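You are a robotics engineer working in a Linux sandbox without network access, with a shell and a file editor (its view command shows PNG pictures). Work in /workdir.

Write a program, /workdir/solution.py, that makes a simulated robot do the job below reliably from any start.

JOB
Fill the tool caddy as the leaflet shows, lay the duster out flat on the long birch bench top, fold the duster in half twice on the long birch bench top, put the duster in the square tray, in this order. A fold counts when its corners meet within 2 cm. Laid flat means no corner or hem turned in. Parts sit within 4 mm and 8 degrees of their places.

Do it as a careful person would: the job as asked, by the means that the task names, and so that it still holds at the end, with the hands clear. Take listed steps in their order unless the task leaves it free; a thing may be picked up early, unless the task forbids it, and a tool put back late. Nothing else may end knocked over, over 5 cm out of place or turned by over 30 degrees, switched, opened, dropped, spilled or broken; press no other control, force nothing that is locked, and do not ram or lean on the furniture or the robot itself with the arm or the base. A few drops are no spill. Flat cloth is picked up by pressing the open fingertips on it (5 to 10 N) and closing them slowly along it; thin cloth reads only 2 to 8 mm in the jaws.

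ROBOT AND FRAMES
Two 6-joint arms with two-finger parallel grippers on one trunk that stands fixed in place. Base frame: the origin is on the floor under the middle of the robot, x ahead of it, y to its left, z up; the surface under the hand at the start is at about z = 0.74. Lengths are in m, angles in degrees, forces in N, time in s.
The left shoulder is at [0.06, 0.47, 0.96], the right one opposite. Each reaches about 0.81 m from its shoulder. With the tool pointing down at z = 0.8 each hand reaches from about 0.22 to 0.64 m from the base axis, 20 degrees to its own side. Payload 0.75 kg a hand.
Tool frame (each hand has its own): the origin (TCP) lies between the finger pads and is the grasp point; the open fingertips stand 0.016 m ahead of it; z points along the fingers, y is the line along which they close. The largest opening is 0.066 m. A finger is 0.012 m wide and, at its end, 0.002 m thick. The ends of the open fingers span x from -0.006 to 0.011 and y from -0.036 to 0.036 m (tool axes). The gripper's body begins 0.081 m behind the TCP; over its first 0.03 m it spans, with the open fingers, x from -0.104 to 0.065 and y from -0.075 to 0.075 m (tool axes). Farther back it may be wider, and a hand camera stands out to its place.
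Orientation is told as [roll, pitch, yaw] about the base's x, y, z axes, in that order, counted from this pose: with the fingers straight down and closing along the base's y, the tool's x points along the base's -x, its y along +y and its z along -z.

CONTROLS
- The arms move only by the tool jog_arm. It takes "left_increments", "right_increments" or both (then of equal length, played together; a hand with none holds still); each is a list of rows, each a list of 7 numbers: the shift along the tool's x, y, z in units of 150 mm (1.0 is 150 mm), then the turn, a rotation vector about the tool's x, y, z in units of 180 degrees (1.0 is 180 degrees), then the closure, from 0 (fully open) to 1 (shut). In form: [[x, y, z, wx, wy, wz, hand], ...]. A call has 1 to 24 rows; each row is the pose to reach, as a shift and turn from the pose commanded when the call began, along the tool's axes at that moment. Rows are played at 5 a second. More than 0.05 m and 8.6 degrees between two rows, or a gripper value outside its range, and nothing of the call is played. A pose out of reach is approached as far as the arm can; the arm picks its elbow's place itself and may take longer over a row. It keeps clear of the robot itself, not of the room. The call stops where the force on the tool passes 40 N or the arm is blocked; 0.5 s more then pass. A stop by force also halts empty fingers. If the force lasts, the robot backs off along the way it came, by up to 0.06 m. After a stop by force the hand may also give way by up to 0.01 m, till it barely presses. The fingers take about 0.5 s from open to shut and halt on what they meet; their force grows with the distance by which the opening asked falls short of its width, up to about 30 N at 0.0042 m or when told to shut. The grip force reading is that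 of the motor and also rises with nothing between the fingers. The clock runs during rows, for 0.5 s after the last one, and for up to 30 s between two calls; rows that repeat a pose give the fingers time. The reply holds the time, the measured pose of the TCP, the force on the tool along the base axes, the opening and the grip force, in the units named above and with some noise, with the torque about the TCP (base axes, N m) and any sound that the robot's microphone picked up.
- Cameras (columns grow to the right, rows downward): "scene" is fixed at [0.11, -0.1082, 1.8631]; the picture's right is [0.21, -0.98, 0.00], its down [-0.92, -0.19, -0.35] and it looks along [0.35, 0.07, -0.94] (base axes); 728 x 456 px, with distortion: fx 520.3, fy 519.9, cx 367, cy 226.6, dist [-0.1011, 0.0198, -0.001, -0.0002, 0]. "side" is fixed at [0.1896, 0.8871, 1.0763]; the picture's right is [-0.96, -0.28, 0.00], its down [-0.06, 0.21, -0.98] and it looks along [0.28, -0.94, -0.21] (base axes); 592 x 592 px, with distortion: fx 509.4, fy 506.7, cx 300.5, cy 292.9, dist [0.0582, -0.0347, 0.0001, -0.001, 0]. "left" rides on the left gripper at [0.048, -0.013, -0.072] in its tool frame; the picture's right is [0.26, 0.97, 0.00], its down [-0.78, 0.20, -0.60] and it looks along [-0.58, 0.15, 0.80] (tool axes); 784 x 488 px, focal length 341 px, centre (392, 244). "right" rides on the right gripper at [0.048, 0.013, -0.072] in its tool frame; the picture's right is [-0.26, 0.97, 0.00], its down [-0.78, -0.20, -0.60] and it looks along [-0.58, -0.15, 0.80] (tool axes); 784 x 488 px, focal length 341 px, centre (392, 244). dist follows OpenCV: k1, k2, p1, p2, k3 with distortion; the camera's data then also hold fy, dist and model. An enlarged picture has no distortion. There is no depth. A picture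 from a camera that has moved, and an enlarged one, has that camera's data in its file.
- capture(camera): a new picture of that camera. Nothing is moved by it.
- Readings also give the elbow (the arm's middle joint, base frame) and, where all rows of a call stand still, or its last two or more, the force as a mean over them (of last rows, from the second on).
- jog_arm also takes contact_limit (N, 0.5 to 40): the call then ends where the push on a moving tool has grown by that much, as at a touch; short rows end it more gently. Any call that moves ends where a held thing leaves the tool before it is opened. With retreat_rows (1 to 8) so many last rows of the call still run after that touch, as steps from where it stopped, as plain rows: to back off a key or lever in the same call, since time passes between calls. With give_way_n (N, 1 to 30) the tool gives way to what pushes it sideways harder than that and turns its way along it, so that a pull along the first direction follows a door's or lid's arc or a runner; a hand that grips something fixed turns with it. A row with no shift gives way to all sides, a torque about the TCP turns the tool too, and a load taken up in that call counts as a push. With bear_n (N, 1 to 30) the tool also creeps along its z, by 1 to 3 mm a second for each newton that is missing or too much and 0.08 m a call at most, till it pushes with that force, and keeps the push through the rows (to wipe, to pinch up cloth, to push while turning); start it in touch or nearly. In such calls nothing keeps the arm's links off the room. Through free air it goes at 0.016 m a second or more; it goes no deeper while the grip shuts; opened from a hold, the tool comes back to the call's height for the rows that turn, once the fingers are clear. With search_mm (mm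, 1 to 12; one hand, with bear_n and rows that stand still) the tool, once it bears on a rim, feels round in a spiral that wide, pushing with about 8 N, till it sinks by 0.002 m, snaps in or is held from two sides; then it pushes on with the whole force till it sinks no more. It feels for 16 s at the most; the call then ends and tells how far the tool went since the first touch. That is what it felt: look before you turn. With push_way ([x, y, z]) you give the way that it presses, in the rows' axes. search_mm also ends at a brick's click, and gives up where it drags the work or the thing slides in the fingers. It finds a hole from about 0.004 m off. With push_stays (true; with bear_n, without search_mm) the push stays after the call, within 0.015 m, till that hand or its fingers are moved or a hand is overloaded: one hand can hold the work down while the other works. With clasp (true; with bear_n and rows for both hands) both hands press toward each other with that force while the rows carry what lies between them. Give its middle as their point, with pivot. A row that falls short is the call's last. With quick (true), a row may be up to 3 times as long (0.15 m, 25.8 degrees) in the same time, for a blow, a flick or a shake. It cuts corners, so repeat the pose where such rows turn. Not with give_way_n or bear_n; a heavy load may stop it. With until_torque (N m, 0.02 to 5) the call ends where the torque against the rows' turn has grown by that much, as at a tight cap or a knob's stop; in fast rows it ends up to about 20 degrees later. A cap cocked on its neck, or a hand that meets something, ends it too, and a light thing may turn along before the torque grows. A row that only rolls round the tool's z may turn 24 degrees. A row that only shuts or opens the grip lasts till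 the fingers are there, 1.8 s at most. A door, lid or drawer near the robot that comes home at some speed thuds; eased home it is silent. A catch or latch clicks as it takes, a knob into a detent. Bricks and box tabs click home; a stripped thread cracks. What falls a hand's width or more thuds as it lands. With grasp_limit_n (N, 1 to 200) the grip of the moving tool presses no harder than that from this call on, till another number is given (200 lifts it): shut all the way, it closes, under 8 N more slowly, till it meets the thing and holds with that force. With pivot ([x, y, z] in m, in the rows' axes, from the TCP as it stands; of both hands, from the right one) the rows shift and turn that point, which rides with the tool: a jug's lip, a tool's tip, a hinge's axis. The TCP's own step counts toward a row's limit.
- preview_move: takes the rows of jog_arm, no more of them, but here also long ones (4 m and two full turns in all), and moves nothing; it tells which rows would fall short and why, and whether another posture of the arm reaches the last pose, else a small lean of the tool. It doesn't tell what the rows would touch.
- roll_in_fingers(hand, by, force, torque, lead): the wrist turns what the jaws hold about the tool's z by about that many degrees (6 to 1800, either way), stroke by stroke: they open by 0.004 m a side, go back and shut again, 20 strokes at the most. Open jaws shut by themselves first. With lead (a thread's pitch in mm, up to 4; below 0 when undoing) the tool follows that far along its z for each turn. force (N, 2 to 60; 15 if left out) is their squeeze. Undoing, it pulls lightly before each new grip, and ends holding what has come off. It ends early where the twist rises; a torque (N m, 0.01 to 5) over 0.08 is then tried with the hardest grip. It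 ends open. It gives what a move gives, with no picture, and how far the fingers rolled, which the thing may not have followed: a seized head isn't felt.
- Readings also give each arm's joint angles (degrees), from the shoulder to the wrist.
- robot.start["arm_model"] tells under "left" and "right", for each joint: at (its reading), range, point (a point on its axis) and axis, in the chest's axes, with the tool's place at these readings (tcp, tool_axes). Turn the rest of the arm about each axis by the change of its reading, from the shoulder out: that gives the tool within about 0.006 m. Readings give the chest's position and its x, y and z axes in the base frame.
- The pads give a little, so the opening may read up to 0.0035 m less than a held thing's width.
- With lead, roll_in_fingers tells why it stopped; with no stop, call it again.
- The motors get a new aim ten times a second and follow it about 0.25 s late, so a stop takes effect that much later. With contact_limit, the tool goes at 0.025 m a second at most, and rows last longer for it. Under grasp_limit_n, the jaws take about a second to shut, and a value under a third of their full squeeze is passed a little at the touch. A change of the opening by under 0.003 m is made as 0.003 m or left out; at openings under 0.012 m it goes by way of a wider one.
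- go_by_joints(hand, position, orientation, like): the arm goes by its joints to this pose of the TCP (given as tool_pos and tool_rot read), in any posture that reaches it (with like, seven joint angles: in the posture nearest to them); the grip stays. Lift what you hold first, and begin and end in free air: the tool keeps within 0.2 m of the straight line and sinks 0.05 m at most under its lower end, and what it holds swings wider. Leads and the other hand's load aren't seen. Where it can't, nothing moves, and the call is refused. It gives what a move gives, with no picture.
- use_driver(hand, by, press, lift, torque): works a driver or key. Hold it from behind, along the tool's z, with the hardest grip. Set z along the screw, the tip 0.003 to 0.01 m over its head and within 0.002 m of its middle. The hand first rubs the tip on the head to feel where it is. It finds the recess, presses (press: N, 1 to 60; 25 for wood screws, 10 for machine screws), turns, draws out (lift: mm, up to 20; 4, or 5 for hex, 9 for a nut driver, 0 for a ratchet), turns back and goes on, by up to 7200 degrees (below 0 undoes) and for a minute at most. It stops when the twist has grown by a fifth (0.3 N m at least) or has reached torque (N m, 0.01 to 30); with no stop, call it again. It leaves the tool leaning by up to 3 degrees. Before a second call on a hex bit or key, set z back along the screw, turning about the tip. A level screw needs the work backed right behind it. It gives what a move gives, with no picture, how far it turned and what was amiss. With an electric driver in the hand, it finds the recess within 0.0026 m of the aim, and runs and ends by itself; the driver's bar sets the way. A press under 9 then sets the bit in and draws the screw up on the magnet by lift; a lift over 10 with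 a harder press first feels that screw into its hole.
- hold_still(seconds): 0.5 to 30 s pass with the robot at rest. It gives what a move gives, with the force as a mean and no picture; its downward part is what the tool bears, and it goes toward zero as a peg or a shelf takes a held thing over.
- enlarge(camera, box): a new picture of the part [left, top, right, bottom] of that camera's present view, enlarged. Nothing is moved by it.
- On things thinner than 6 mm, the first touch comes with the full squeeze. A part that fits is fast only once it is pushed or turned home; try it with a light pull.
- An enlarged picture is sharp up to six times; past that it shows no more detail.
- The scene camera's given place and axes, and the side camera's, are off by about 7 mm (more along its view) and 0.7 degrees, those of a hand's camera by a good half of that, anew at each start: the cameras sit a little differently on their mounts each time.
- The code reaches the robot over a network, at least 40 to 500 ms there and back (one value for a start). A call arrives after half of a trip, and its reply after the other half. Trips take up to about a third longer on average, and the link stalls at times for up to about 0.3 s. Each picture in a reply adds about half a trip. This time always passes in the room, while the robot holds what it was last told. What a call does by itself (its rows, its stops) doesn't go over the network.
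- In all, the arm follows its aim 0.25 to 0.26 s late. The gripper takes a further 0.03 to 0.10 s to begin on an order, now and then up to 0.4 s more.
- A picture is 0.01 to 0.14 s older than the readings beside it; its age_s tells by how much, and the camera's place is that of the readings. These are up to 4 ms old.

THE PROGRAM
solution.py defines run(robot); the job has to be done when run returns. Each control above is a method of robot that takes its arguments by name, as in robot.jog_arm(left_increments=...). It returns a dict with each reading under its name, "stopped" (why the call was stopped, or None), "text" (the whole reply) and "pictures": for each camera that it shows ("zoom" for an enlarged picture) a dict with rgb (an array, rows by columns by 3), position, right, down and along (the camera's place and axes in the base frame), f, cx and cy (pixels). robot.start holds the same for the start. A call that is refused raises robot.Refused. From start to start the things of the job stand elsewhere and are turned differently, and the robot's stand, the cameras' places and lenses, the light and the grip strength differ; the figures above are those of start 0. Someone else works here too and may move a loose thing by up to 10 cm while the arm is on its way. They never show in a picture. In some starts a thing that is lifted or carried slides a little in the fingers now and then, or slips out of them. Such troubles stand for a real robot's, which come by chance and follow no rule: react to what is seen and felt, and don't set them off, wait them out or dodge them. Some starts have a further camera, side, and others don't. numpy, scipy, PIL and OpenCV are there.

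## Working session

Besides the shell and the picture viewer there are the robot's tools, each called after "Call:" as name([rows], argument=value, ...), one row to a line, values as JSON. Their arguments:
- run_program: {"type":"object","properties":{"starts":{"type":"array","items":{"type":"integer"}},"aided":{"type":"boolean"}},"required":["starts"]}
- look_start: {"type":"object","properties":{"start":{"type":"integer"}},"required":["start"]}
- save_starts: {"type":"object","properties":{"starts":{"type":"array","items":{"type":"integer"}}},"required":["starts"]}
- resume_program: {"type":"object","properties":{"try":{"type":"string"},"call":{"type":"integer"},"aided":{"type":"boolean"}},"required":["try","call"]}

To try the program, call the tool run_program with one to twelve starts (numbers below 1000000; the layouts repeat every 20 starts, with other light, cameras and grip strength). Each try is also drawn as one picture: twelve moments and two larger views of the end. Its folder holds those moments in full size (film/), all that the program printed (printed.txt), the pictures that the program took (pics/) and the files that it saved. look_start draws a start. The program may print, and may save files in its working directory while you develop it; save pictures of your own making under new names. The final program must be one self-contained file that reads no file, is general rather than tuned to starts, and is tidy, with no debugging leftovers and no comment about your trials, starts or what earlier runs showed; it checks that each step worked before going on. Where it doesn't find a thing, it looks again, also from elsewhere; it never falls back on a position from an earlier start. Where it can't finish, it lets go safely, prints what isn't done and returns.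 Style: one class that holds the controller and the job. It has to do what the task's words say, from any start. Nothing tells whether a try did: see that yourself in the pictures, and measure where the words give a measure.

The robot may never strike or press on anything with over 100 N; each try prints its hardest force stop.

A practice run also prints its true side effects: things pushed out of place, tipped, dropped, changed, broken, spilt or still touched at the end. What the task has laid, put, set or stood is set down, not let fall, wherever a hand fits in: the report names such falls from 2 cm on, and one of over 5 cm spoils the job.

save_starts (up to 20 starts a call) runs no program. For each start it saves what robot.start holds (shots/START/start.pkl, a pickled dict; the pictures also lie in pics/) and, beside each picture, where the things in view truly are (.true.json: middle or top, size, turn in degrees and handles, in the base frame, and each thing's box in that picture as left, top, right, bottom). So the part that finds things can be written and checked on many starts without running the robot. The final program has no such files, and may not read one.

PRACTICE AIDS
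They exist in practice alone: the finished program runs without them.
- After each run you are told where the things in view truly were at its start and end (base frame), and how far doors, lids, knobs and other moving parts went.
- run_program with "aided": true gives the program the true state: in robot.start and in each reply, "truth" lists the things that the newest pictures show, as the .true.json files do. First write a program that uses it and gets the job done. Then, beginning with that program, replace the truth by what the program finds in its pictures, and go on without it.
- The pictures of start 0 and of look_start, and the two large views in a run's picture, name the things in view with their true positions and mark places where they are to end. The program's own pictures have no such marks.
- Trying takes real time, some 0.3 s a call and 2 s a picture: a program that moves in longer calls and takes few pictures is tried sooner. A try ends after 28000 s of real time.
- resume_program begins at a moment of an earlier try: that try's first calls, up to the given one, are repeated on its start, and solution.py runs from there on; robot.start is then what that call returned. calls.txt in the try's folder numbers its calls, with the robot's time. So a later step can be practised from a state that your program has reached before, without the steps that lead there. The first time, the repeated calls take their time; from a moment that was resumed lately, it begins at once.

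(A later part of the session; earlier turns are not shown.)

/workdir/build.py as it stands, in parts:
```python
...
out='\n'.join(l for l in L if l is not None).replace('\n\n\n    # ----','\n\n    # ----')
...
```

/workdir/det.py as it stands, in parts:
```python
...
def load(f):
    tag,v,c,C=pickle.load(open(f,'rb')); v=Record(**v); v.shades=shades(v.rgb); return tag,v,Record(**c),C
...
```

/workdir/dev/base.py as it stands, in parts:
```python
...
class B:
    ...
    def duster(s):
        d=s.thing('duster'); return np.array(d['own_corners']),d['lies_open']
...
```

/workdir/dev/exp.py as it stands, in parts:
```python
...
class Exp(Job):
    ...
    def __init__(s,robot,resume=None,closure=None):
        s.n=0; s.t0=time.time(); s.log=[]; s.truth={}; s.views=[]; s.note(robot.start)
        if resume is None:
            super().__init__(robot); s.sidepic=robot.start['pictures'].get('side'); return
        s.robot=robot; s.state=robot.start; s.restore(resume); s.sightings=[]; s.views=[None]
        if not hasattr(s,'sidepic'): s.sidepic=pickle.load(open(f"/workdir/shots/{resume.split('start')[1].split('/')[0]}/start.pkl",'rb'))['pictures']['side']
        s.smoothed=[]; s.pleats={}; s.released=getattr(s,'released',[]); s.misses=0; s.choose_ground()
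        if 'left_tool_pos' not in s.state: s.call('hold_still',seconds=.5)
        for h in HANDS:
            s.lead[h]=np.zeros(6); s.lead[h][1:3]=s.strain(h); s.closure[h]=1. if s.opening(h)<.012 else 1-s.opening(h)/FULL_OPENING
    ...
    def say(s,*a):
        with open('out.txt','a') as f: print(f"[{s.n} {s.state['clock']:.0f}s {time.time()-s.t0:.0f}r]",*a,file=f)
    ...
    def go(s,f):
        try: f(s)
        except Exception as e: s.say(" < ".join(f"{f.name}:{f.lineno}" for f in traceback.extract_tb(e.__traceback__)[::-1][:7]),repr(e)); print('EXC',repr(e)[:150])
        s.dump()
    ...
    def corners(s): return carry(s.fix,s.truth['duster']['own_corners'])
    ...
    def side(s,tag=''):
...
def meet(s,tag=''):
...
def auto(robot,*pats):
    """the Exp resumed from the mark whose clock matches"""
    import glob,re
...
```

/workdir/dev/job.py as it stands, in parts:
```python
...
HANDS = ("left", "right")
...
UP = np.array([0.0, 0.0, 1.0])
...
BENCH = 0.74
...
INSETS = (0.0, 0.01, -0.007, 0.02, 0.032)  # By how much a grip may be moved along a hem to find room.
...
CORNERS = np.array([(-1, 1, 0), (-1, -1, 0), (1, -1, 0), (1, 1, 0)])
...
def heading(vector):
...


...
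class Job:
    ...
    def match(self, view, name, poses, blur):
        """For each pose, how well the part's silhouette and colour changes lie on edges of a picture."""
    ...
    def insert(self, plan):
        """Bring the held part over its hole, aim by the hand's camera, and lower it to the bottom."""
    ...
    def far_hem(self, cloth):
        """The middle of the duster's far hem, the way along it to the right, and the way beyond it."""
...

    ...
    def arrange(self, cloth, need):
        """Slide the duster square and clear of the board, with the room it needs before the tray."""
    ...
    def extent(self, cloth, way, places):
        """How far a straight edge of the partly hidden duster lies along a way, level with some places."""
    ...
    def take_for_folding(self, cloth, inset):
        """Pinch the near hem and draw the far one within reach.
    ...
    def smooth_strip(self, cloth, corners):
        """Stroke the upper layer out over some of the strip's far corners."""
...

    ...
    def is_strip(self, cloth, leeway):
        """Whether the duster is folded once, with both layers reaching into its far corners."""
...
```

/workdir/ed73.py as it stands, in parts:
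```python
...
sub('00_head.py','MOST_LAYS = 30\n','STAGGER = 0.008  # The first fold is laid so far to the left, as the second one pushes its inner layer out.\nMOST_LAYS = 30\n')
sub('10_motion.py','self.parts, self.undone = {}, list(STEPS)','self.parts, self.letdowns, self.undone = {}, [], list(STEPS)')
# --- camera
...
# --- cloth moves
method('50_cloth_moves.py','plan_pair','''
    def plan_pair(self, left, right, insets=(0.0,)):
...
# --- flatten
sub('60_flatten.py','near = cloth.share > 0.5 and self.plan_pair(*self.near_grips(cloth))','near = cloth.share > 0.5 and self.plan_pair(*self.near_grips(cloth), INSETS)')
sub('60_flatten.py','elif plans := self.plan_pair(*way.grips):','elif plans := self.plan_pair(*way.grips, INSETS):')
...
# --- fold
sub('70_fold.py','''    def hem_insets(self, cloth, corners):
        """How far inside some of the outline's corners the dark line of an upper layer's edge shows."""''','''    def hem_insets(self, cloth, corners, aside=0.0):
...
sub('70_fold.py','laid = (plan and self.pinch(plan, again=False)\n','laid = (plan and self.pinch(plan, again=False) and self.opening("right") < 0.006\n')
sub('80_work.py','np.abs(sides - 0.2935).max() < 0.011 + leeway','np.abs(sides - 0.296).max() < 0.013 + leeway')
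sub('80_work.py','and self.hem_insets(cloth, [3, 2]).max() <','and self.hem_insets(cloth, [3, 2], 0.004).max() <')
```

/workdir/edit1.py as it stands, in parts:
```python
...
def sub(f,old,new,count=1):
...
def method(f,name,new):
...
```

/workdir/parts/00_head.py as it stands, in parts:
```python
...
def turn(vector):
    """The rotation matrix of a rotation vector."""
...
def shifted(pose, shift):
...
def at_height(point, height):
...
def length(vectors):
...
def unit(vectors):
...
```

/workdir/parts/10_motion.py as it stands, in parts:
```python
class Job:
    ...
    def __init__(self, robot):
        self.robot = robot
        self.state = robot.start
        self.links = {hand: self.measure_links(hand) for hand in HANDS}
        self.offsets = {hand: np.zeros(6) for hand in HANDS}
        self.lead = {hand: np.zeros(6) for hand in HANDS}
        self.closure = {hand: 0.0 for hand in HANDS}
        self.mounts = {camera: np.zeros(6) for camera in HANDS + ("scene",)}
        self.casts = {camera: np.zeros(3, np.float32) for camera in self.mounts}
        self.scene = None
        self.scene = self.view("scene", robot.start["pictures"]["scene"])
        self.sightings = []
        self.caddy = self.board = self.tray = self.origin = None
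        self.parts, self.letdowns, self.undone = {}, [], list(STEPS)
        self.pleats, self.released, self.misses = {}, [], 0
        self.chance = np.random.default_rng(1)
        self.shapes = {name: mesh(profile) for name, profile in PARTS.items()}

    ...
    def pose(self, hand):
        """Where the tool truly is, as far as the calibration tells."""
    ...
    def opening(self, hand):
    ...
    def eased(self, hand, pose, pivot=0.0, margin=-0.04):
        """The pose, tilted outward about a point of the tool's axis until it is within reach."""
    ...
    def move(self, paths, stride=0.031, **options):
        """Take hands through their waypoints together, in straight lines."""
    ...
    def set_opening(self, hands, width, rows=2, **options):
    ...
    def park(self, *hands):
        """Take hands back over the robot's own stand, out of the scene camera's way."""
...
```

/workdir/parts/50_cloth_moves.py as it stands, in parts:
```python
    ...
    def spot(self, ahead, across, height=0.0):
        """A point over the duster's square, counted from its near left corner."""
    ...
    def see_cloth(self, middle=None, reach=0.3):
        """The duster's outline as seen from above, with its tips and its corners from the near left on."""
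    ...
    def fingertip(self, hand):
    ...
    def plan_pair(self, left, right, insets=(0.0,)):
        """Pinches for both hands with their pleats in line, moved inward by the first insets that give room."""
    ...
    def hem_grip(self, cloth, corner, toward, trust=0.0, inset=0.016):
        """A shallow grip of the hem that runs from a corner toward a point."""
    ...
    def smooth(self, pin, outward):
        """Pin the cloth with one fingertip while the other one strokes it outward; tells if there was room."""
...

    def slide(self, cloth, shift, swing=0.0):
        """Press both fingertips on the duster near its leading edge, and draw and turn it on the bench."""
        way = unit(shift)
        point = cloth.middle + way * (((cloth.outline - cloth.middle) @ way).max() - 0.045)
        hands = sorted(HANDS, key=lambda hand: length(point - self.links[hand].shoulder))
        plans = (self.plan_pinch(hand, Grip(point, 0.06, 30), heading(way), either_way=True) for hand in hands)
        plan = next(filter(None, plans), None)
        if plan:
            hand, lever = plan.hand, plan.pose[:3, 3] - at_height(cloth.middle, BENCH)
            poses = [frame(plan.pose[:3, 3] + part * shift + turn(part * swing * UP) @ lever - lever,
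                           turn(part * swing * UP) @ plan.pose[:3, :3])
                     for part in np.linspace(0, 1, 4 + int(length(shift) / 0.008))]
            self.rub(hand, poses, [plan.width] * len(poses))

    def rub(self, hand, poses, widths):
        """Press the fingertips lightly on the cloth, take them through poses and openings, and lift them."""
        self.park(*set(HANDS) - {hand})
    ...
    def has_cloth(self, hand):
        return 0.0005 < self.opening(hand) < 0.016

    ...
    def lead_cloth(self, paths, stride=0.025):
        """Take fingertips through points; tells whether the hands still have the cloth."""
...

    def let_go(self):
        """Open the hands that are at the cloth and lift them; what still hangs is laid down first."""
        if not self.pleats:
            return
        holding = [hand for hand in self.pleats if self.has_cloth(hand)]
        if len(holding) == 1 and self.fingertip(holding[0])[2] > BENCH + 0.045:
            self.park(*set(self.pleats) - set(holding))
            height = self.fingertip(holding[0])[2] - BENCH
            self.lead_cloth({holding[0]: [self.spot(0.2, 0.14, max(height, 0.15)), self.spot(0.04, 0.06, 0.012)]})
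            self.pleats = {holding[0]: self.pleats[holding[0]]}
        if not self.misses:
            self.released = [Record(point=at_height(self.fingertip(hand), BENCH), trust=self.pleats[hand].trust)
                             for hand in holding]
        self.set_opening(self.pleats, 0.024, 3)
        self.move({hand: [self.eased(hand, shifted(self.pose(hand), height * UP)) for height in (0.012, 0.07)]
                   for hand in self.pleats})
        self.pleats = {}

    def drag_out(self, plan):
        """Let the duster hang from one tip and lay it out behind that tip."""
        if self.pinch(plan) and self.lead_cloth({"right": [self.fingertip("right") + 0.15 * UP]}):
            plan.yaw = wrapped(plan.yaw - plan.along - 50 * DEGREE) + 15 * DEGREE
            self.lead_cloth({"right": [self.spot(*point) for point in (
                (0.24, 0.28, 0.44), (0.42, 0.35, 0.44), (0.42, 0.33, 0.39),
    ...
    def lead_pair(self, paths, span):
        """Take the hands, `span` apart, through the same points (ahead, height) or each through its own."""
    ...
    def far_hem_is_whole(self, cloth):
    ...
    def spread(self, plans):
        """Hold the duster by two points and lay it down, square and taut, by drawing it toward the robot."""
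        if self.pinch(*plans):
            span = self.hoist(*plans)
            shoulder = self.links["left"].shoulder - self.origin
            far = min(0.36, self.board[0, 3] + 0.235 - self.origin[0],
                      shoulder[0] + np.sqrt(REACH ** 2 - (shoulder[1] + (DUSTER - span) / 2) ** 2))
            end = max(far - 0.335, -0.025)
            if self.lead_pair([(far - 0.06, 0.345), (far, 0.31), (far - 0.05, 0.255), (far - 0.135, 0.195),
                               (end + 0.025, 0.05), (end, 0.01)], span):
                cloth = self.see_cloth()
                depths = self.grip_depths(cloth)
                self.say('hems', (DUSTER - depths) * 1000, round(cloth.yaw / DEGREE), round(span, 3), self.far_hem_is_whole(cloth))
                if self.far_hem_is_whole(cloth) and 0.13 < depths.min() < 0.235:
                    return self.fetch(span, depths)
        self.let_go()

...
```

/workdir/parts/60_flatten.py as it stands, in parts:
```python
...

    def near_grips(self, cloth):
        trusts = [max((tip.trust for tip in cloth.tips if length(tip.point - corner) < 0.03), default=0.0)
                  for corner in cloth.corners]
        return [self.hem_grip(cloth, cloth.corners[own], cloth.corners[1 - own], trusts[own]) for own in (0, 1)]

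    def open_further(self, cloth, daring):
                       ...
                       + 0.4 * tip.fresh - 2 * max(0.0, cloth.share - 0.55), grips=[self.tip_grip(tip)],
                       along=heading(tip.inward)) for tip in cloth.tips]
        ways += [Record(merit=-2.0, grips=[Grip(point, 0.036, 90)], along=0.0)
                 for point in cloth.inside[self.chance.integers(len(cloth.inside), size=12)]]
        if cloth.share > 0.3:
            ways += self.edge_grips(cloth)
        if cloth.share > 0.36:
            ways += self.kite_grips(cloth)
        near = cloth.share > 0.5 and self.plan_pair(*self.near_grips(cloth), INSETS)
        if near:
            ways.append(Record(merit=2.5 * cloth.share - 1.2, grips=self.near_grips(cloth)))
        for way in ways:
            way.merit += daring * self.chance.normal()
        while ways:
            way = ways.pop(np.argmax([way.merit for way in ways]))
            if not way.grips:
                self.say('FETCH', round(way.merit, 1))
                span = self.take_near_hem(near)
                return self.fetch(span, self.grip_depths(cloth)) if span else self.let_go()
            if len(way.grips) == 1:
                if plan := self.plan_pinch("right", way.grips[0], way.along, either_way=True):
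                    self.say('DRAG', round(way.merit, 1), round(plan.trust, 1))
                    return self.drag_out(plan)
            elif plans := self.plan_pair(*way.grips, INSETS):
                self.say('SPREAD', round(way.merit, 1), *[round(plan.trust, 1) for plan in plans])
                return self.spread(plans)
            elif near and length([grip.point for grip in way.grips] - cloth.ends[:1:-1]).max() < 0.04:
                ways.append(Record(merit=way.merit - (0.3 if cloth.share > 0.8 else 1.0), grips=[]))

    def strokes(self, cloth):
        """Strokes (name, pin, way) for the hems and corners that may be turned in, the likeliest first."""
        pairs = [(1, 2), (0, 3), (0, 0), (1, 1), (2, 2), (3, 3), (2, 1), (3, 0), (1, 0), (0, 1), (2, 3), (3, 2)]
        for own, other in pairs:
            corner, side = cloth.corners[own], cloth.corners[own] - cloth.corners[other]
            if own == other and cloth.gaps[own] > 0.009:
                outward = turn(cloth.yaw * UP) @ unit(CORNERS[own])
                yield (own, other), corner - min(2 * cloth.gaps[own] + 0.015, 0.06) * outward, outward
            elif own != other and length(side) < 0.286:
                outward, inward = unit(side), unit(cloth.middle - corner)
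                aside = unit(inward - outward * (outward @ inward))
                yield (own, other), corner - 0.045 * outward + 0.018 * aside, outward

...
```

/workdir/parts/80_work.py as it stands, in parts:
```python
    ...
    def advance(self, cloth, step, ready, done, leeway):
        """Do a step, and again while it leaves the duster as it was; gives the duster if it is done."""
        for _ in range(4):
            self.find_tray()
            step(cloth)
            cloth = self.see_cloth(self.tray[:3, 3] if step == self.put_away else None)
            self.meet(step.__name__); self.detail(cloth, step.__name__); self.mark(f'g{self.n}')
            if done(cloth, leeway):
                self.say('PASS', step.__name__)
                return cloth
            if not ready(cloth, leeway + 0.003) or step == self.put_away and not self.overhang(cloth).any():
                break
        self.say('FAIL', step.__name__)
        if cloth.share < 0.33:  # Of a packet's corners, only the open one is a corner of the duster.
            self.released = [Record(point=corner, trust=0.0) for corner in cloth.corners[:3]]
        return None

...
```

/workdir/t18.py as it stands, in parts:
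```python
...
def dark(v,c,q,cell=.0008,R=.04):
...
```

```bash
cd /workdir && rm -rf dev/parts_073 && cp -r parts dev/parts_073 && cat edit1.py | head -20 && cat > ed74.py <<'E'
from edit1 import *
C,F,G,H='50_cloth_moves.py','60_flatten.py','70_fold.py','80_work.py'
sub(C,"return 0.0005 < self.opening(hand) < 0.016","return 0.00025 < self.opening(hand) < 0.016")
method(C,'let_go','''    def let_go(self):
        """Open the hands that are at the cloth and lift them; what still hangs is laid down first."""
        if not self.pleats:
            return
        holding = [hand for hand in self.pleats if self.has_cloth(hand)]
        if len(holding) == 1:
            ahead, _, height = self.fingertip(holding[0]) - self.origin
            if height > 0.045 or ahead < 0:
                self.release(set(self.pleats) - set(holding))
                self.park(*set(HANDS) - set(holding))
                self.lead_cloth({holding[0]: [self.spot(0.2, 0.14, max(height, 0.15)), self.spot(0.05, 0.06, 0.012)]})
        if not self.misses:
            self.released = [Record(point=at_height(self.fingertip(hand), BENCH), trust=self.pleats[hand].trust)
                             for hand in holding]
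        self.release(list(self.pleats))

    def release(self, hands):
        if hands:
            self.set_opening(hands, 0.024, 3)
            self.move({hand: [self.eased(hand, shifted(self.pose(hand), height * UP)) for height in (0.012, 0.07)]
                       for hand in hands})
            self.pleats = {hand: pleat for hand, pleat in self.pleats.items() if hand not in hands}
''')
sub(C,"""                if self.far_hem_is_whole(cloth) and 0.13 < depths.min() < 0.235:
""","""                if cloth.middle[0] < self.origin[0] + 0.085:  # Let go here, it could slip over the bench's edge.
                    self.lead_pair([(0.0, 0.12), (0.16, 0.12), (0.09, 0.012)], span)
                elif self.far_hem_is_whole(cloth) and 0.13 < depths.min() < 0.235:
""")
sub(C,"""            self.rub(hand, poses, [plan.width] * len(poses))
""","""            self.rub(hand, poses, [plan.width] * len(poses))
            for grip in self.released:
                grip.point = grip.point + shift
""")
sub(C,"""        self.let_go()
        self.released = [Record(point=end, trust=0.0) for end in self.see_cloth().ends[:2]]
""","""        self.let_go()
        cloth = self.see_cloth()
        for own in (2, 3):
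            if 0.012 < cloth.gaps[own] < 0.04:
                self.say('SMOOTH', own, own)
                self.smooth(*self.corner_stroke(cloth, own))
        self.released, self.fetched = [Record(point=end, trust=0.0) for end in cloth.ends[:2]], True
""")
sub(C,"""    def slide(self""",'''    def corner_stroke(self, cloth, own):
        """Where to pin the duster and which way to stroke it, for a corner that is turned in."""
        outward = turn(cloth.yaw * UP) @ unit(CORNERS[own])
        return cloth.corners[own] - min(2 * cloth.gaps[own] + 0.015, 0.06) * outward, outward

    def slide(self''')
sub(F,"""                outward = turn(cloth.yaw * UP) @ unit(CORNERS[own])
                yield (own, other), corner - min(2 * cloth.gaps[own] + 0.015, 0.06) * outward, outward
""","""                yield (own, other), *self.corner_stroke(cloth, own)
""")
method(F,'near_grips','''    def corner_grips(self, cloth, *pair):
        """Grips at both ends of the hem between two corners."""
        trusts = [max((tip.trust for tip in cloth.tips if length(tip.point - corner) < 0.03), default=0.0)
                  for corner in cloth.corners]
        return [self.hem_grip(cloth, cloth.corners[own], cloth.corners[other], trusts[own])
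                for own, other in (pair, pair[::-1])]
''')
sub(F,"""        near = cloth.share > 0.5 and self.plan_pair(*self.near_grips(cloth), INSETS)
        if near:
            ways.append(Record(merit=2.5 * cloth.share - 1.2, grips=self.near_grips(cloth)))
""","""        if self.fetched and cloth.share > 0.38 and 0.265 < cloth.sides[2] < 0.31 and cloth.gaps[2:].max() < 0.04:
            ways.append(Record(merit=1.9, grips=self.corner_grips(cloth, 3, 2)))
        near, self.fetched = cloth.share > 0.5 and self.plan_pair(*self.corner_grips(cloth, 0, 1), INSETS), False
        if near:
            ways.append(Record(merit=2.5 * cloth.share - 1.4, grips=self.corner_grips(cloth, 0, 1)))
            ways.append(Record(merit=10 * cloth.share - 6.8, grips=[]))
""")
sub(H,"""        if cloth.share < 0.33:  # Of a packet's corners, only the open one is a corner of the duster.
            self.released = [Record(point=corner, trust=0.0) for corner in cloth.corners[:3]]
""","""        if cloth.share < 0.56:  # The corners that folds have made are of no use for laying the duster out.
            self.released = [Record(point=corner, trust=0.0) for corner in cloth.corners[:2 + (cloth.share < 0.33)]]
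""")
sub('10_motion.py',"self.pleats, self.released, self.misses = {}, [], 0","self.pleats, self.released, self.misses, self.fetched = {}, [], 0, False")
E
python ed74.py && python build.py && grep -n "MARK flat" runs/073_start16[34]/out.txt runs/073_start142/out.txt; python - <<'E'
import pickle,glob
for s in (163,164,142,161):
    import sys; sys.path.insert(0,'/workdir/dev'); import job
    f=sorted(glob.glob(f'/workdir/runs/073_start{s}/flat*.pkl'))[0]; n,d=pickle.load(open(f,'rb')); print(s,n,d.get('sidepic') is not None,d['origin'])
E
```

```text
import re
def sub(f,old,new,count=1):
    s=open('parts/'+f).read(); assert s.count(old)>=1,(f,old); assert count!=1 or s.count(old)==1,(f,old,'many'); open('parts/'+f,'w').write(s.replace(old,new))
def method(f,name,new):
    s=open('parts/'+f).read(); m=re.search(r'    def '+name+r'\(.*?(?=\n    def |\n\n\ndef |\Z)',s,re.S); assert m,name
    tail='\n' if m.group(0).endswith('\n') else ''
    s=s[:m.start()]+(new.strip('\n')+tail if new else '')+s[m.end()+(0 if new else 1):]; open('parts/'+f,'w').write(s)
1893 lines 1853 final; 1 over 120
runs/073_start163/out.txt:85:[314 554s 712r] MARK flat314
runs/073_start163/out.txt:172:[494 991s 1355r] MARK flat494
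runs/073_start163/out.txt:259:[674 1406s 2198r] MARK flat674
runs/073_start163/out.txt:359:[877 1879s 3035r] MARK flat877
runs/073_start164/out.txt:101:[341 715s 882r] MARK flat341
runs/073_start164/out.txt:301:[824 2174s 2977r] MARK flat824
runs/073_start142/out.txt:97:[343 590s 732r] MARK flat343
163 314 True [ 0.29198916 -0.05984421  0.74      ]
164 341 True [ 0.29       -0.01608922  0.74      ]
142 343 True [ 0.29       -0.00832081  0.74      ]
161 569 True [ 0.29       -0.07299855  0.74      ]
```

```bash
cd /workdir && sed -i 's/s.smoothed=\[\]; s.pleats={};/s.fetched=False; s.pleats={};/' dev/exp.py && cat > solution.py <<'E'
import sys,os; sys.path.insert(0,'/workdir/dev')
from exp import *
import job
PATHS=dict(
 C=[(0.13,0.12),(0.065,0.105),(0.02,0.07),(0,0.04),(0,0.01)],
 A=[(0.14,0.11),(0.095,0.095),(0.055,0.05),(0.025,0.016),(0,0.014),(0,0.009)],
 B=[(0.13,0.12),(0.085,0.10),(0.035,0.055),(0,0.025),(0,0.01)],
 E=[(0.13,0.15),(0.07,0.125),(0.02,0.07),(0,0.04),(0,0.01)],
 D=[(0.13,0.12),(0.06,0.105),(0.005,0.065),(-0.015,0.035),(-0.012,0.02),(0,0.01)])
HOP=[(0.02,0.045),(0,0.04),(0,0.01)]
LIPS=np.array([.013,.018])
def report(s,tag,od,onward,aims,far0):
    held=s.see_cloth(); C=s.corners()[od]; tips=np.array([s.fingertip(h) for h in HANDS])
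    far=s.extent(held,onward,aims); u=far+s.extent(held,-onward,aims)
    s.say('LAY',tag,'truefar',((C[[0,3]]-far0)@onward*1000).round(),'gap',((tips-C[[0,3]])@onward*1000).round(),'est',((tips@onward-far)*1000).round(),'u',(u*1000).round(),'top-far',((C[[1,2]]-C[[0,3]])*[1000,-1000,1000]).round().astype(int).tolist(),'z',((tips[:,2]-BENCH)*1000).round())
    s.side(tag); return far
def main(s):
    s.sides=True
    C=s.corners(); near=np.argsort(C[:,0])[:2]; far=np.argsort(C[:,0])[2:]
    od=[far[C[far,1].argmax()],near[C[near,1].argmax()],near[C[near,1].argmin()],far[C[far,1].argmin()]]
    for _ in range(3):
        taken=s.take_for_folding(s.arrange(s.see_cloth(),.003),.036)
        if taken: break
        s.let_go()
    cloth,span,hems=taken
    yaws={h:p.yaw for h,p in s.pleats.items()}; home=[s.fingertip(h) for h in HANDS]
    for name,path in PATHS.items():
        middle,along,onward=s.far_hem(cloth); far0=s.corners()[od][[0,3]]
        for h,p in s.pleats.items(): p.yaw=yaws[h]+heading(onward)-2*p.swerve
        places=middle+np.outer([-span/2,span/2],along)
        for k in range(3):
            aims=places-np.outer(LIPS,onward)
            if not s.lead_cloth({h:a+[z*UP-x*onward for x,z in (HOP if k else path)] for h,a in zip(HANDS,aims)},.015): s.say('LOST'); return
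            far=report(s,name+str(k),od,onward,aims,far0)
            places=places+np.outer(far-.003-places@onward,onward)
        if name=='D': break
        s.lead_cloth({h:[a+.12*UP-.1*onward,a+.2*UP-.17*onward,p+[-.01,0,.02]] for h,a,p in zip(HANDS,aims,home)})
        for h,p in s.pleats.items(): p.yaw=yaws[h]
        cloth=s.see_cloth()
    s.let_go(); cloth=s.see_cloth(); s.meet('raw1'); s.smooth_strip(cloth,(3,2)); cloth=s.see_cloth(); s.meet('pre1'); s.is_strip(cloth,0)
def run(robot): auto(robot,'073_start163').go(main)
E
```

```text
(no output)
```

Call:
resume_program(try="073_start163", call=314, aided=true)

```text
start 163: the program ran to its end; ended at 656 s after 57 calls; force stops 0; side effects: duster is still touched; picture: runs/074_start163/film.png
truly, at the start (base frame, m): parts tube middle [0.401, 0.04, 0.783], turned -117.0 degrees; parts tube middle [0.375, -0.025, 0.783], turned -70.0 degrees; parts tube middle [0.382, 0.166, 0.783], turned -61.0 degrees; parts tube middle [0.374, 0.11, 0.783], turned 51.0 degrees; gear oil dropper middle [0.438, 0.118, 0.789], turned 41.0 degrees; round pin punch middle [0.43, 0.08, 0.791], turned -90.0 degrees; duster middle [0.439, -0.236, 0.758], its own corners [[0.489, -0.17, 0.741], [0.534, -0.237, 0.744], [0.353, -0.282, 0.741], [0.368, -0.16, 0.751]], 29% lying open; long birch bench top top [0.67, -0.21, 0.74], turned -90.0 degrees; square tray top [0.427, -0.499, 0.744], turned -82.0 degrees; caddy board middle [0.45, 0.08, 0.744], turned -90.0 degrees; tool caddy middle [0.535, 0.08, 0.766], turned -90.0 degrees; square tray middle [0.427, -0.499, 0.752], turned -82.0 degrees
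truly, at the end (base frame, m): parts tube middle [0.557, 0.136, 0.793], turned -162.0 degrees; parts tube middle [0.558, 0.079, 0.793], turned -85.0 degrees; parts tube middle [0.558, 0.024, 0.793], turned -16.0 degrees; parts tube middle [0.513, 0.136, 0.793], turned 66.0 degrees; gear oil dropper middle [0.511, 0.081, 0.799], turned 90.0 degrees; round pin punch middle [0.511, 0.024, 0.801], turned -29.0 degrees; duster middle [0.263, -0.206, 0.765], its own corners [[0.274, -0.356, 0.911], [0.247, -0.343, 0.618], [0.26, -0.055, 0.623], [0.269, -0.086, 0.914]], 9% lying open; long birch bench top top [0.67, -0.21, 0.74], turned -90.0 degrees; square tray top [0.427, -0.499, 0.744], turned -82.0 degrees; square tray middle [0.427, -0.499, 0.752], turned -82.0 degrees; caddy board middle [0.45, 0.08, 0.744], turned -90.0 degrees; tool caddy middle [0.535, 0.08, 0.766], turned -90.0 degrees
EXC RuntimeError('the duster was not found')
```

```bash
cd /workdir && grep -vE "^\[.*\] (side|see|held|MEET) " runs/074_start163/out.txt | cut -c1-230; ls runs/074_start163/*side*; cat seq.py
```

```text
[315 554s 1r] room 19 2 [0.  8.7 0. ] -5
[320 569s 23r] room 18 2 [0.  7.7 0. ] -4
[325 584s 47r] room 12 11 [0.  0.6 0. ] -2
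[325 584s 47r] hem sides [287.4 284. ] [[37, 0], [25, 283], [309, 299], [325, 10]]
[330 601s 73r] pinch left corner 3 34 lean 21/0 w 1.3
[330 601s 73r] pinch right corner 0 40 lean 2/0 w 1.3
[332 603s 79r] hems [23.6 10.4]
[334 605s 89r] draw [ 94.2 100. ] [-5.9  2.9]
[336 611s 112r] LAY C0 truefar [ 4. -1.] gap [-22. -23.] est [-23. -29.] u [132. 136.] top-far [[-30, 25, 32], [-29, 1, 21]] z [13.  6.]
[339 614s 129r] LAY C1 truefar [5. 3.] gap [-16. -20.] est [-21. -23.] u [134. 134.] top-far [[-24, 23, 32], [-12, 4, 23]] z [14.  9.]
[342 617s 150r] LAY C2 truefar [6. 4.] gap [-10. -18.] est [-16. -22.] u [135. 133.] top-far [[-19, 24, 34], [-12, 6, 23]] z [16. 10.]
[347 627s 193r] LAY A0 truefar [11.  0.] gap [-29. -20.] est [-31. -24.] u [148. 146.] top-far [[-32, 29, 36], [-13, -1, 13]] z [14.  7.]
[350 630s 211r] LAY A1 truefar [10.  1.] gap [-13. -20.] est [-20. -20.] u [138. 129.] top-far [[-16, 26, 37], [-23, 5, 23]] z [15.  9.]
[353 634s 227r] LAY A2 truefar [11.  3.] gap [ -9. -23.] est [-21. -17.] u [145. 126.] top-far [[-12, 25, 31], [-26, 6, 22]] z [11.  9.]
[358 643s 279r] LAY B0 truefar [  4. -46.] gap [-16.  28.] est [-19. -12.] u [123. 127.] top-far [[-16, 9, 41], [32, -13, 15]] z [15.  9.]
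[361 646s 300r] LAY B1 truefar [  2. -48.] gap [-10.  19.] est [ 10. -15.] u [ 96. 119.] top-far [[-10, 3, 38], [35, -17, 17]] z [11.  8.]
[364 650s 326r] LAY B2 truefar [ -0. -77.] gap [-31.  40.] est [-29.  -6.] u [115.  91.] top-far [[-31, 3, 41], [41, -12, 14]] z [15.  9.]
[371 655s 362r] find_cloth:1153 < see_cloth:1159 < see_cloth:64 < main:39 < go:41 RuntimeError('the duster was not found')
runs/074_start163/s337_side_C0.png
runs/074_start163/s340_side_C1.png
runs/074_start163/s343_side_C2.png
runs/074_start163/s348_side_A0.png
runs/074_start163/s351_side_A1.png
runs/074_start163/s354_side_A2.png
runs/074_start163/s359_side_B0.png
runs/074_start163/s362_side_B1.png
runs/074_start163/s365_side_B2.png
# seq.py RUNDIR[,..] cols size: the picture before each lay (and the flat one), with the action
import sys,glob,cv2,numpy as np,os,re
d,cols,sz=sys.argv[1],int(sys.argv[2]),int(sys.argv[3]); ims=[]
for r in d.split(','):
    last=None; first=None
    for l in open(f'/workdir/runs/{r}/out.txt'):
        m=re.match(r'\[(\d+) .*?\] (\S+) ?(.*)',l)
        if not m: continue
        n,w,rest=m.groups()
        if w=='see': last=(n,rest)
        if w in('DRAG','SPREAD','FETCH','FOLDA','REGRIP','TURN') and last:
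            im=cv2.imread(f'/workdir/runs/{r}/s{int(last[0]):03d}_see.png'); k=sz/max(im.shape); im=cv2.resize(im,None,fx=k,fy=k,interpolation=cv2.INTER_AREA).copy()
            cv2.putText(im,f"{r.split('start')[1]} {last[0]} {last[1].split()[0]} {w[:2]} {rest[:12]}",(3,13),0,.45,(0,0,0),1,cv2.LINE_AA); ims.append(im)
    while len(ims)%cols and len(d.split(','))>1 and len(sys.argv)>4: ims.append(ims[0]*0)
h,w=ims[0].shape[:2]; M=np.zeros((-(-len(ims)//cols)*h,cols*w,3),np.uint8)
for i,im in enumerate(ims): M[i//cols*h:,i%cols*w:][:im.shape[0],:im.shape[1]]=im[:h,:w]
os.path.exists("/workdir/v/a.png") and os.remove("/workdir/v/a.png")
cv2.imwrite('/workdir/v/a.png',M)
```

```bash
cd /workdir && python - <<'E'
import cv2,numpy as np,glob
fs=['s336_held','s342_held','s347_held','s353_held']
a=[cv2.imread(f'runs/074_start163/{f}.png')[130:440,:390] for f in fs]
b=[cv2.imread(f) for f in ['runs/074_start163/s337_side_C0.png','runs/074_start163/s343_side_C2.png','runs/074_start163/s348_side_A0.png','runs/074_start163/s354_side_A2.png']]
b=[cv2.resize(x,(390,int(390*x.shape[0]/x.shape[1]))) for x in b]
cv2.imwrite('v/a.png',np.vstack([np.hstack(a),np.hstack(b)]))
E
```

```text
(no output)
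```

View /workdir/v/a.png

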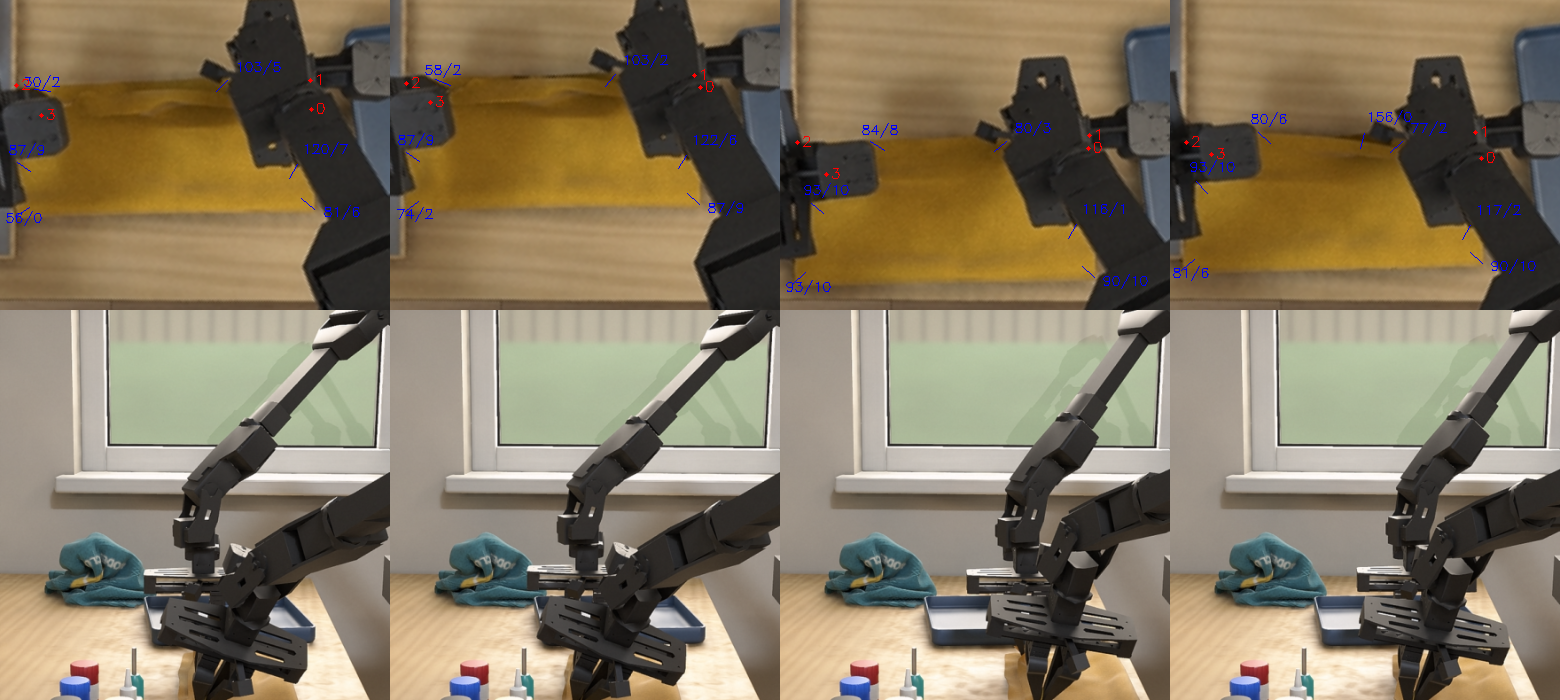

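```bash
cd /workdir && cat > t45.py <<'E'
# width of the held strip (from the rectified pictures) against the final error
import sys,glob,re,ast,cv2,numpy as np
np.set_printoptions(linewidth=200,precision=1,suppress=True)
def width(f,ys):
    im=cv2.imread(f).astype(float)+1; b=np.log(im[...,0]/im[...,1]); y=(b<np.median(b[:60])-.38)&(im[...,2]>60); dark=im.max(-1)<75
    out=[]
    for c in range(20,370):
        r=np.flatnonzero(y[:,c])
        if len(r)>100 and r[-1]-r[0]<len(r)+6 and r[-1]<436 and not dark[max(r[0]-5,0):r[-1]+5,c].any(): out.append((c-30,400-r[0],400-r[-1]))
    return np.array(out)
R=[]
for pat in sys.argv[1].split(','):
  for d in sorted(glob.glob(f'runs/{pat}_*')):
    od=None; raw=None
    for l in open(d+'/out.txt'):
        m=re.match(r'\[(\d+) .*?\] (\S+) ?(.*)',l)
        if not m: continue
        n,w,rest=m.groups()
        if w=='MEET': C=np.array(ast.literal_eval(rest[rest.index('[['):]))
        if w=='MEET' and rest.startswith('flat'):
            near=np.argsort(C[:,0])[:2]; far=np.argsort(C[:,0])[2:]
            od=[far[C[far,1].argmin()],near[C[near,1].argmin()],near[C[near,1].argmax()],far[C[far,1].argmax()]]
        if w=='held': last=n
        if w=='see': lastsee=n
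        if w=='hems' and rest.endswith(']'): hems=np.array(rest.strip('[]').split(),float)
        if w=='under2' and '[' in rest: W=width(f'{d}/s{int(last):03d}_held.png',0)
        if w=='fold1': T=np.array([[float(x) for x in t.split()] for t in re.findall(r'tip \[(.*?)\]',rest)])
        if w=='MEET' and rest.startswith('raw1'): raw=C[od]; W1=width(f'{d}/s{int(lastsee):03d}_see.png',0)
        if w=='MEET' and rest.startswith('fold_away') and raw is not None:
            C=C[od]; e=C[[1,2],0]-C[[0,3],0]; raw=None; W2=width(f'{d}/s{int(lastsee):03d}_see.png',0)
            if len(W)<15: print('few'); continue
            mid=W[len(W)//2,0]; at=lambda X,k:np.median(X[np.abs(X[:,0]-mid)<30,k]) if len(X) else np.nan
            u=[at(X,1)-at(X,2) for X in (W,W1,W2)]; gap=np.interp(mid,T[:,1],T[:,0])-at(W,1)
            R.append((*u,gap,hems.mean(),e.mean(),at(W1,2)-at(W,2),at(W1,1)-at(W,1)))
            print(d[5:8],d.split('start')[1],n,'span',W[0,0],W[-1,0],'u held/raw/end',np.round(u),'gap %.0f hems %.0f'%(gap,hems.mean()),'fold/far moves %.0f %.0f'%R[-1][-2:],'e',e)
R=np.array(R); R=R[(np.abs(R[:,5])<35)&np.isfinite(R).all(1)]
for xs in ([0],[3],[0,3],[0,3,4],[2]):
    A=np.c_[R[:,xs],np.ones(len(R))]; c=np.linalg.lstsq(A,R[:,5],rcond=None)[0]; print(xs,c.round(2).tolist(),(R[:,5]-A@c).std().round(1),R[:,5].std().round(1))
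E
python t45.py 072,073
```

```text
072 138 661 span 72 248 u held/raw/end [147. 147. 146.] gap -34 hems 8 fold/far moves -1 -1 e [-17 -14]
072 140 548 span 96 200 u held/raw/end [144. 144. 145.] gap -38 hems 14 fold/far moves -1 -1 e [ -4 -81]
072 140 653 span 97 251 u held/raw/end [145. 144. 146.] gap -20 hems 12 fold/far moves 0 -1 e [-7 -1]
072 141 440 span 81 223 u held/raw/end [146. 147. 146.] gap -38 hems 7 fold/far moves -1 0 e [-12  -2]
072 143 559 span 118 231 u held/raw/end [141. 144. 144.] gap -34 hems 11 fold/far moves -2 1 e [ -7 -15]
072 144 381 span 135 241 u held/raw/end [144. 144. 144.] gap -13 hems 11 fold/far moves 0 0 e [-1  3]
072 144 731 span 134 190 u held/raw/end [141. 146. 146.] gap -34 hems 13 fold/far moves -6 -1 e [ 1 11]
072 145 399 span 145 259 u held/raw/end [143. 142. 143.] gap -22 hems 9 fold/far moves 0 -1 e [-12  -6]
072 146 532 span 142 209 u held/raw/end [142. 140. 146.] gap -35 hems 11 fold/far moves 1 -1 e [1 9]
072 147 397 span 43 205 u held/raw/end [141. 148. 150.] gap -27 hems 6 fold/far moves -7 0 e [ -4 -16]
072 147 507 span 60 226 u held/raw/end [144. 144. 146.] gap -27 hems 1 fold/far moves 0 0 e [ -4 -10]
072 148 472 span 98 224 u held/raw/end [143. 144. 146.] gap -27 hems 11 fold/far moves 0 1 e [-26 -11]
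072 153 454 span 126 184 u held/raw/end [143. 143. 145.] gap -41 hems 15 fold/far moves 0 0 e [-7  1]
072 153 625 span 24 176 u held/raw/end [129. 136. 145.] gap -23 hems 12 fold/far moves -7 0 e [  4 -21]
073 142 395 span 141 239 u held/raw/end [140. 143. 143.] gap -17 hems 7 fold/far moves -3 0 e [-9  5]
073 160 681 span 100 286 u held/raw/end [143. 143. 145.] gap -20 hems 15 fold/far moves 0 0 e [-8  6]
073 161 616 span 98 235 u held/raw/end [143. 144. 143.] gap -27 hems 8 fold/far moves 0 1 e [-16  -3]
073 161 762 span 102 270 u held/raw/end [144. 144. 143.] gap -25 hems 10 fold/far moves 0 0 e [ 3 -8]
few
073 163 386 span 35 210 u held/raw/end [148. 148. 149.] gap -30 hems 16 fold/far moves -2 -2 e [-23  -1]
073 163 534 span 37 201 u held/raw/end [143. 145. 145.] gap -13 hems 7 fold/far moves -3 -1 e [-7  6]
073 163 741 span 57 166 u held/raw/end [147. 147. 147.] gap -33 hems 15 fold/far moves -2 -2 e [-12  -9]
few
073 164 395 span 79 163 u held/raw/end [143. 142. 143.] gap -32 hems 11 fold/far moves 0 -1 e [-20  19]
073 164 907 span 107 169 u held/raw/end [135. 137. 139.] gap -52 hems 16 fold/far moves -1 1 e [-41 -56]
073 166 703 span 53 256 u held/raw/end [140. 146. 145.] gap -22 hems 7 fold/far moves -5 1 e [-33  20]
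few
few
few
073 168 387 span 42 236 u held/raw/end [144. 143. 145.] gap -27 hems 15 fold/far moves 1 0 e [-3 -1]
few
few
073 178 523 span 76 244 u held/raw/end [145. 151. 152.] gap -53 hems 21 fold/far moves -4 2 e [-22   0]
073 178 656 span 48 188 u held/raw/end [140. 148. 148.] gap -23 hems 5 fold/far moves -8 0 e [-29  30]
073 178 904 span 56 203 u held/raw/end [132. 135. 143.] gap -31 hems 8 fold/far moves -3 0 e [-10  32]
[0] [-0.62, 83.12] 6.2 6.7
[3] [0.14, -0.89] 6.6 6.7
[0, 3] [-0.58, 0.09, 80.23] 6.1 6.7
[0, 3, 4] [-0.59, 0.11, 0.09, 81.47] 6.1 6.7
[2] [-1.02, 144.14] 6.3 6.7
```

```bash
cd /workdir && cat > t46.py <<'E'
# fold-2: drag of the lower half and resulting offsets
import sys,glob,re,ast,numpy as np
np.set_printoptions(linewidth=200,precision=1,suppress=True)
R=[]
for pat in sys.argv[1].split(','):
  for d in sorted(glob.glob(f'runs/{pat}_*')):
    od=None; H=[]; u=None; k=None
    for l in open(d+'/out.txt'):
        m=re.match(r'\[(\d+) .*?\] (\S+) ?(.*)',l)
        if not m: continue
        n,w,rest=m.groups()
        if w=='MEET': C=np.array(ast.literal_eval(rest[rest.index('[['):]))
        if w=='MEET' and rest.startswith('flat'):
            near=np.argsort(C[:,0])[:2]; far=np.argsort(C[:,0])[2:]
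            od=[far[C[far,1].argmin()],near[C[near,1].argmin()],near[C[near,1].argmax()],far[C[far,1].argmax()]]
        if w=='MEET' and rest.startswith('fold_away'): S=C[od]
        if w=='held' and '[[' in rest and od is not None: H.append(np.array(ast.literal_eval(rest[rest.index('[['):rest.index(']]')+2]))[od])
        if w=='hem' and 'sides' not in rest: hem=int(rest.split()[0]); k=len(H); u=None
        if w=='under' and 'drift' not in rest: u,adv=int(rest.split()[0]),int(rest.split()[2])
        if w=='fold2': T=np.array(re.findall(r'tip \[(.*?)\]',rest)[0].split(),float)
        if w=='MEET' and rest.startswith('fold_across') and k and u:
            C=C[od]; D=C-C[0]; h=H[k-1:]; k=None
            print(d[5:8],d.split('start')[1],n,'hem',hem,'u',u,'adv',adv,'drag',[(x[0,:2]-h[0][0,:2]).tolist() for x in h[1:3]],'tip-c0 %.0f'%(T[1]-h[-1][0,1]),'strip',(S[1]-S[0])[:2].tolist(),(S[2]-S[3])[:2].tolist(),'->',D[1:,:2].tolist())
            R.append((hem,u,adv,D[2:,1].mean()-min(0,D[1,1]),D[2:,0].mean()-max(0,D[1,0]),D[3,1]-D[2,1],(S[2]-S[3])[1]))
R=np.array(R); R=R[(np.abs(R[:,3])<30)&(np.abs(R[:,1]-150)<25)]; print(len(R),'mean',R.mean(0),'sd',R.std(0))
for xs in ([1],[1,2],[0,1,2]):
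    A=np.c_[R[:,xs],np.ones(len(R))]; c=np.linalg.lstsq(A,R[:,3],rcond=None)[0]; print(xs,c.round(2).tolist(),(R[:,3]-A@c).std().round(1))
E
python t46.py 071,072,073
```

```text
072 138 713 hem 24 u 161 adv 14 drag [[3, 0], [3, -6]] tip-c0 28 strip [-17, -4] [-14, -16] -> [[-18, -3], [-35, 10], [-8, 20]]
072 140 695 hem 24 u 148 adv 4 drag [[1, 1], [1, 1]] tip-c0 39 strip [-7, 0] [-1, -6] -> [[-6, -6], [-2, -7], [-2, 16]]
072 141 487 hem 26 u 159 adv 18 drag [[0, 0], [-4, -9]] tip-c0 35 strip [-12, 16] [-2, 2] -> [[-14, 24], [-18, 2], [-2, 37]]
072 143 607 hem 31 u 149 adv 4 drag [[-1, 1], [0, 0]] tip-c0 38 strip [-7, -1] [-15, 0] -> [[-7, -3], [-14, 1], [-3, 6]]
072 144 423 hem 24 u 150 adv 5 drag [[1, 2], [1, 1]] tip-c0 32 strip [-1, 6] [3, 2] -> [[-2, 4], [0, 2], [-5, 13]]
072 144 779 hem 33 u 145 adv 4 drag [[-2, -6], [-3, -6]] tip-c0 51 strip [1, 3] [11, 8] -> [[0, 5], [-1, 12], [-9, 37]]
072 145 441 hem 29 u 157 adv 15 drag [[1, 1], [1, 0]] tip-c0 27 strip [-12, 1] [-6, -1] -> [[-13, -4], [-6, 0], [-7, 9]]
072 146 580 hem 25 u 194 adv 20 drag [[1, -5], [2, -21]] tip-c0 47 strip [1, 4] [9, -6] -> [[0, 4], [-10, 29], [15, 210]]
072 147 554 hem 36 u 150 adv 4 drag [[0, 0], [1, 0]] tip-c0 40 strip [-4, -1] [-10, -10] -> [[-5, -3], [-8, 10], [2, 13]]
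072 153 497 hem 32 u 148 adv 4 drag [[0, 0], [0, 0]] tip-c0 51 strip [-7, 5] [1, 4] -> [[-6, 6], [-4, 2], [3, 24]]
073 142 437 hem 31 u 148 adv 11 drag [[0, 1], [0, 1]] tip-c0 24 strip [-9, -6] [5, -7] -> [[-9, -7], [2, 6], [-4, 9]]
073 160 724 hem 35 u 146 adv 8 drag [[0, 0], [0, 0]] tip-c0 28 strip [-8, -17] [6, -24] -> [[-7, -15], [-13, 20], [-14, 3]]
073 161 666 hem 33 u 150 adv 15 drag [[0, 0], [1, -1]] tip-c0 36 strip [-16, 1] [-3, -12] -> [[-9, 0], [4, 10], [2, 22]]
073 161 804 hem 28 u 161 adv 32 drag [[1, 1], [1, -9]] tip-c0 5 strip [3, -21] [-8, -7] -> [[4, -22], [6, -20], [14, -6]]
073 163 574 hem 32 u 159 adv 29 drag [[1, 2], [2, -9]] tip-c0 25 strip [-7, 3] [6, -7] -> [[-6, 4], [-13, 3], [-16, 5]]
073 163 783 hem 25 u 150 adv 14 drag [[0, 2], [0, 2]] tip-c0 25 strip [-12, 0] [-9, -12] -> [[-12, 0], [-16, -4], [-8, 6]]
073 167 376 hem 31 u 150 adv 15 drag [[0, -1], [4, -15]] tip-c0 39 strip [8, 0] [5, 2] -> [[3, 0], [4, -4], [7, 6]]
073 167 753 hem 30 u 134 adv 6 drag [[6, -8], [6, -9]] tip-c0 49 strip [-11, 2] [-14, -8] -> [[-14, -3], [-66, 45], [-69, 94]]
073 168 428 hem 32 u 109 adv 15 drag [[0, 1], [-1, -2]] tip-c0 25 strip [-3, -3] [-1, -8] -> [[-2, -3], [-3, 2], [-4, 7]]
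073 173 860 hem 41 u 153 adv 19 drag [[0, 1], [1, 1]] tip-c0 18 strip [-2, -15] [1, -14] -> [[-2, -13], [-10, -21], [-5, -15]]
17 mean [ 30.3 152.   12.6  11.1  -5.7  10.8  -5.8] sd [ 4.6  5.1  8.4  8.2  6.9 11.1  8.1]
[1] [-0.31, 57.63] 8.1
[1, 2] [0.31, -0.49, -30.17] 7.6
[0, 1, 2] [0.0, 0.31, -0.49, -30.21] 7.6
```

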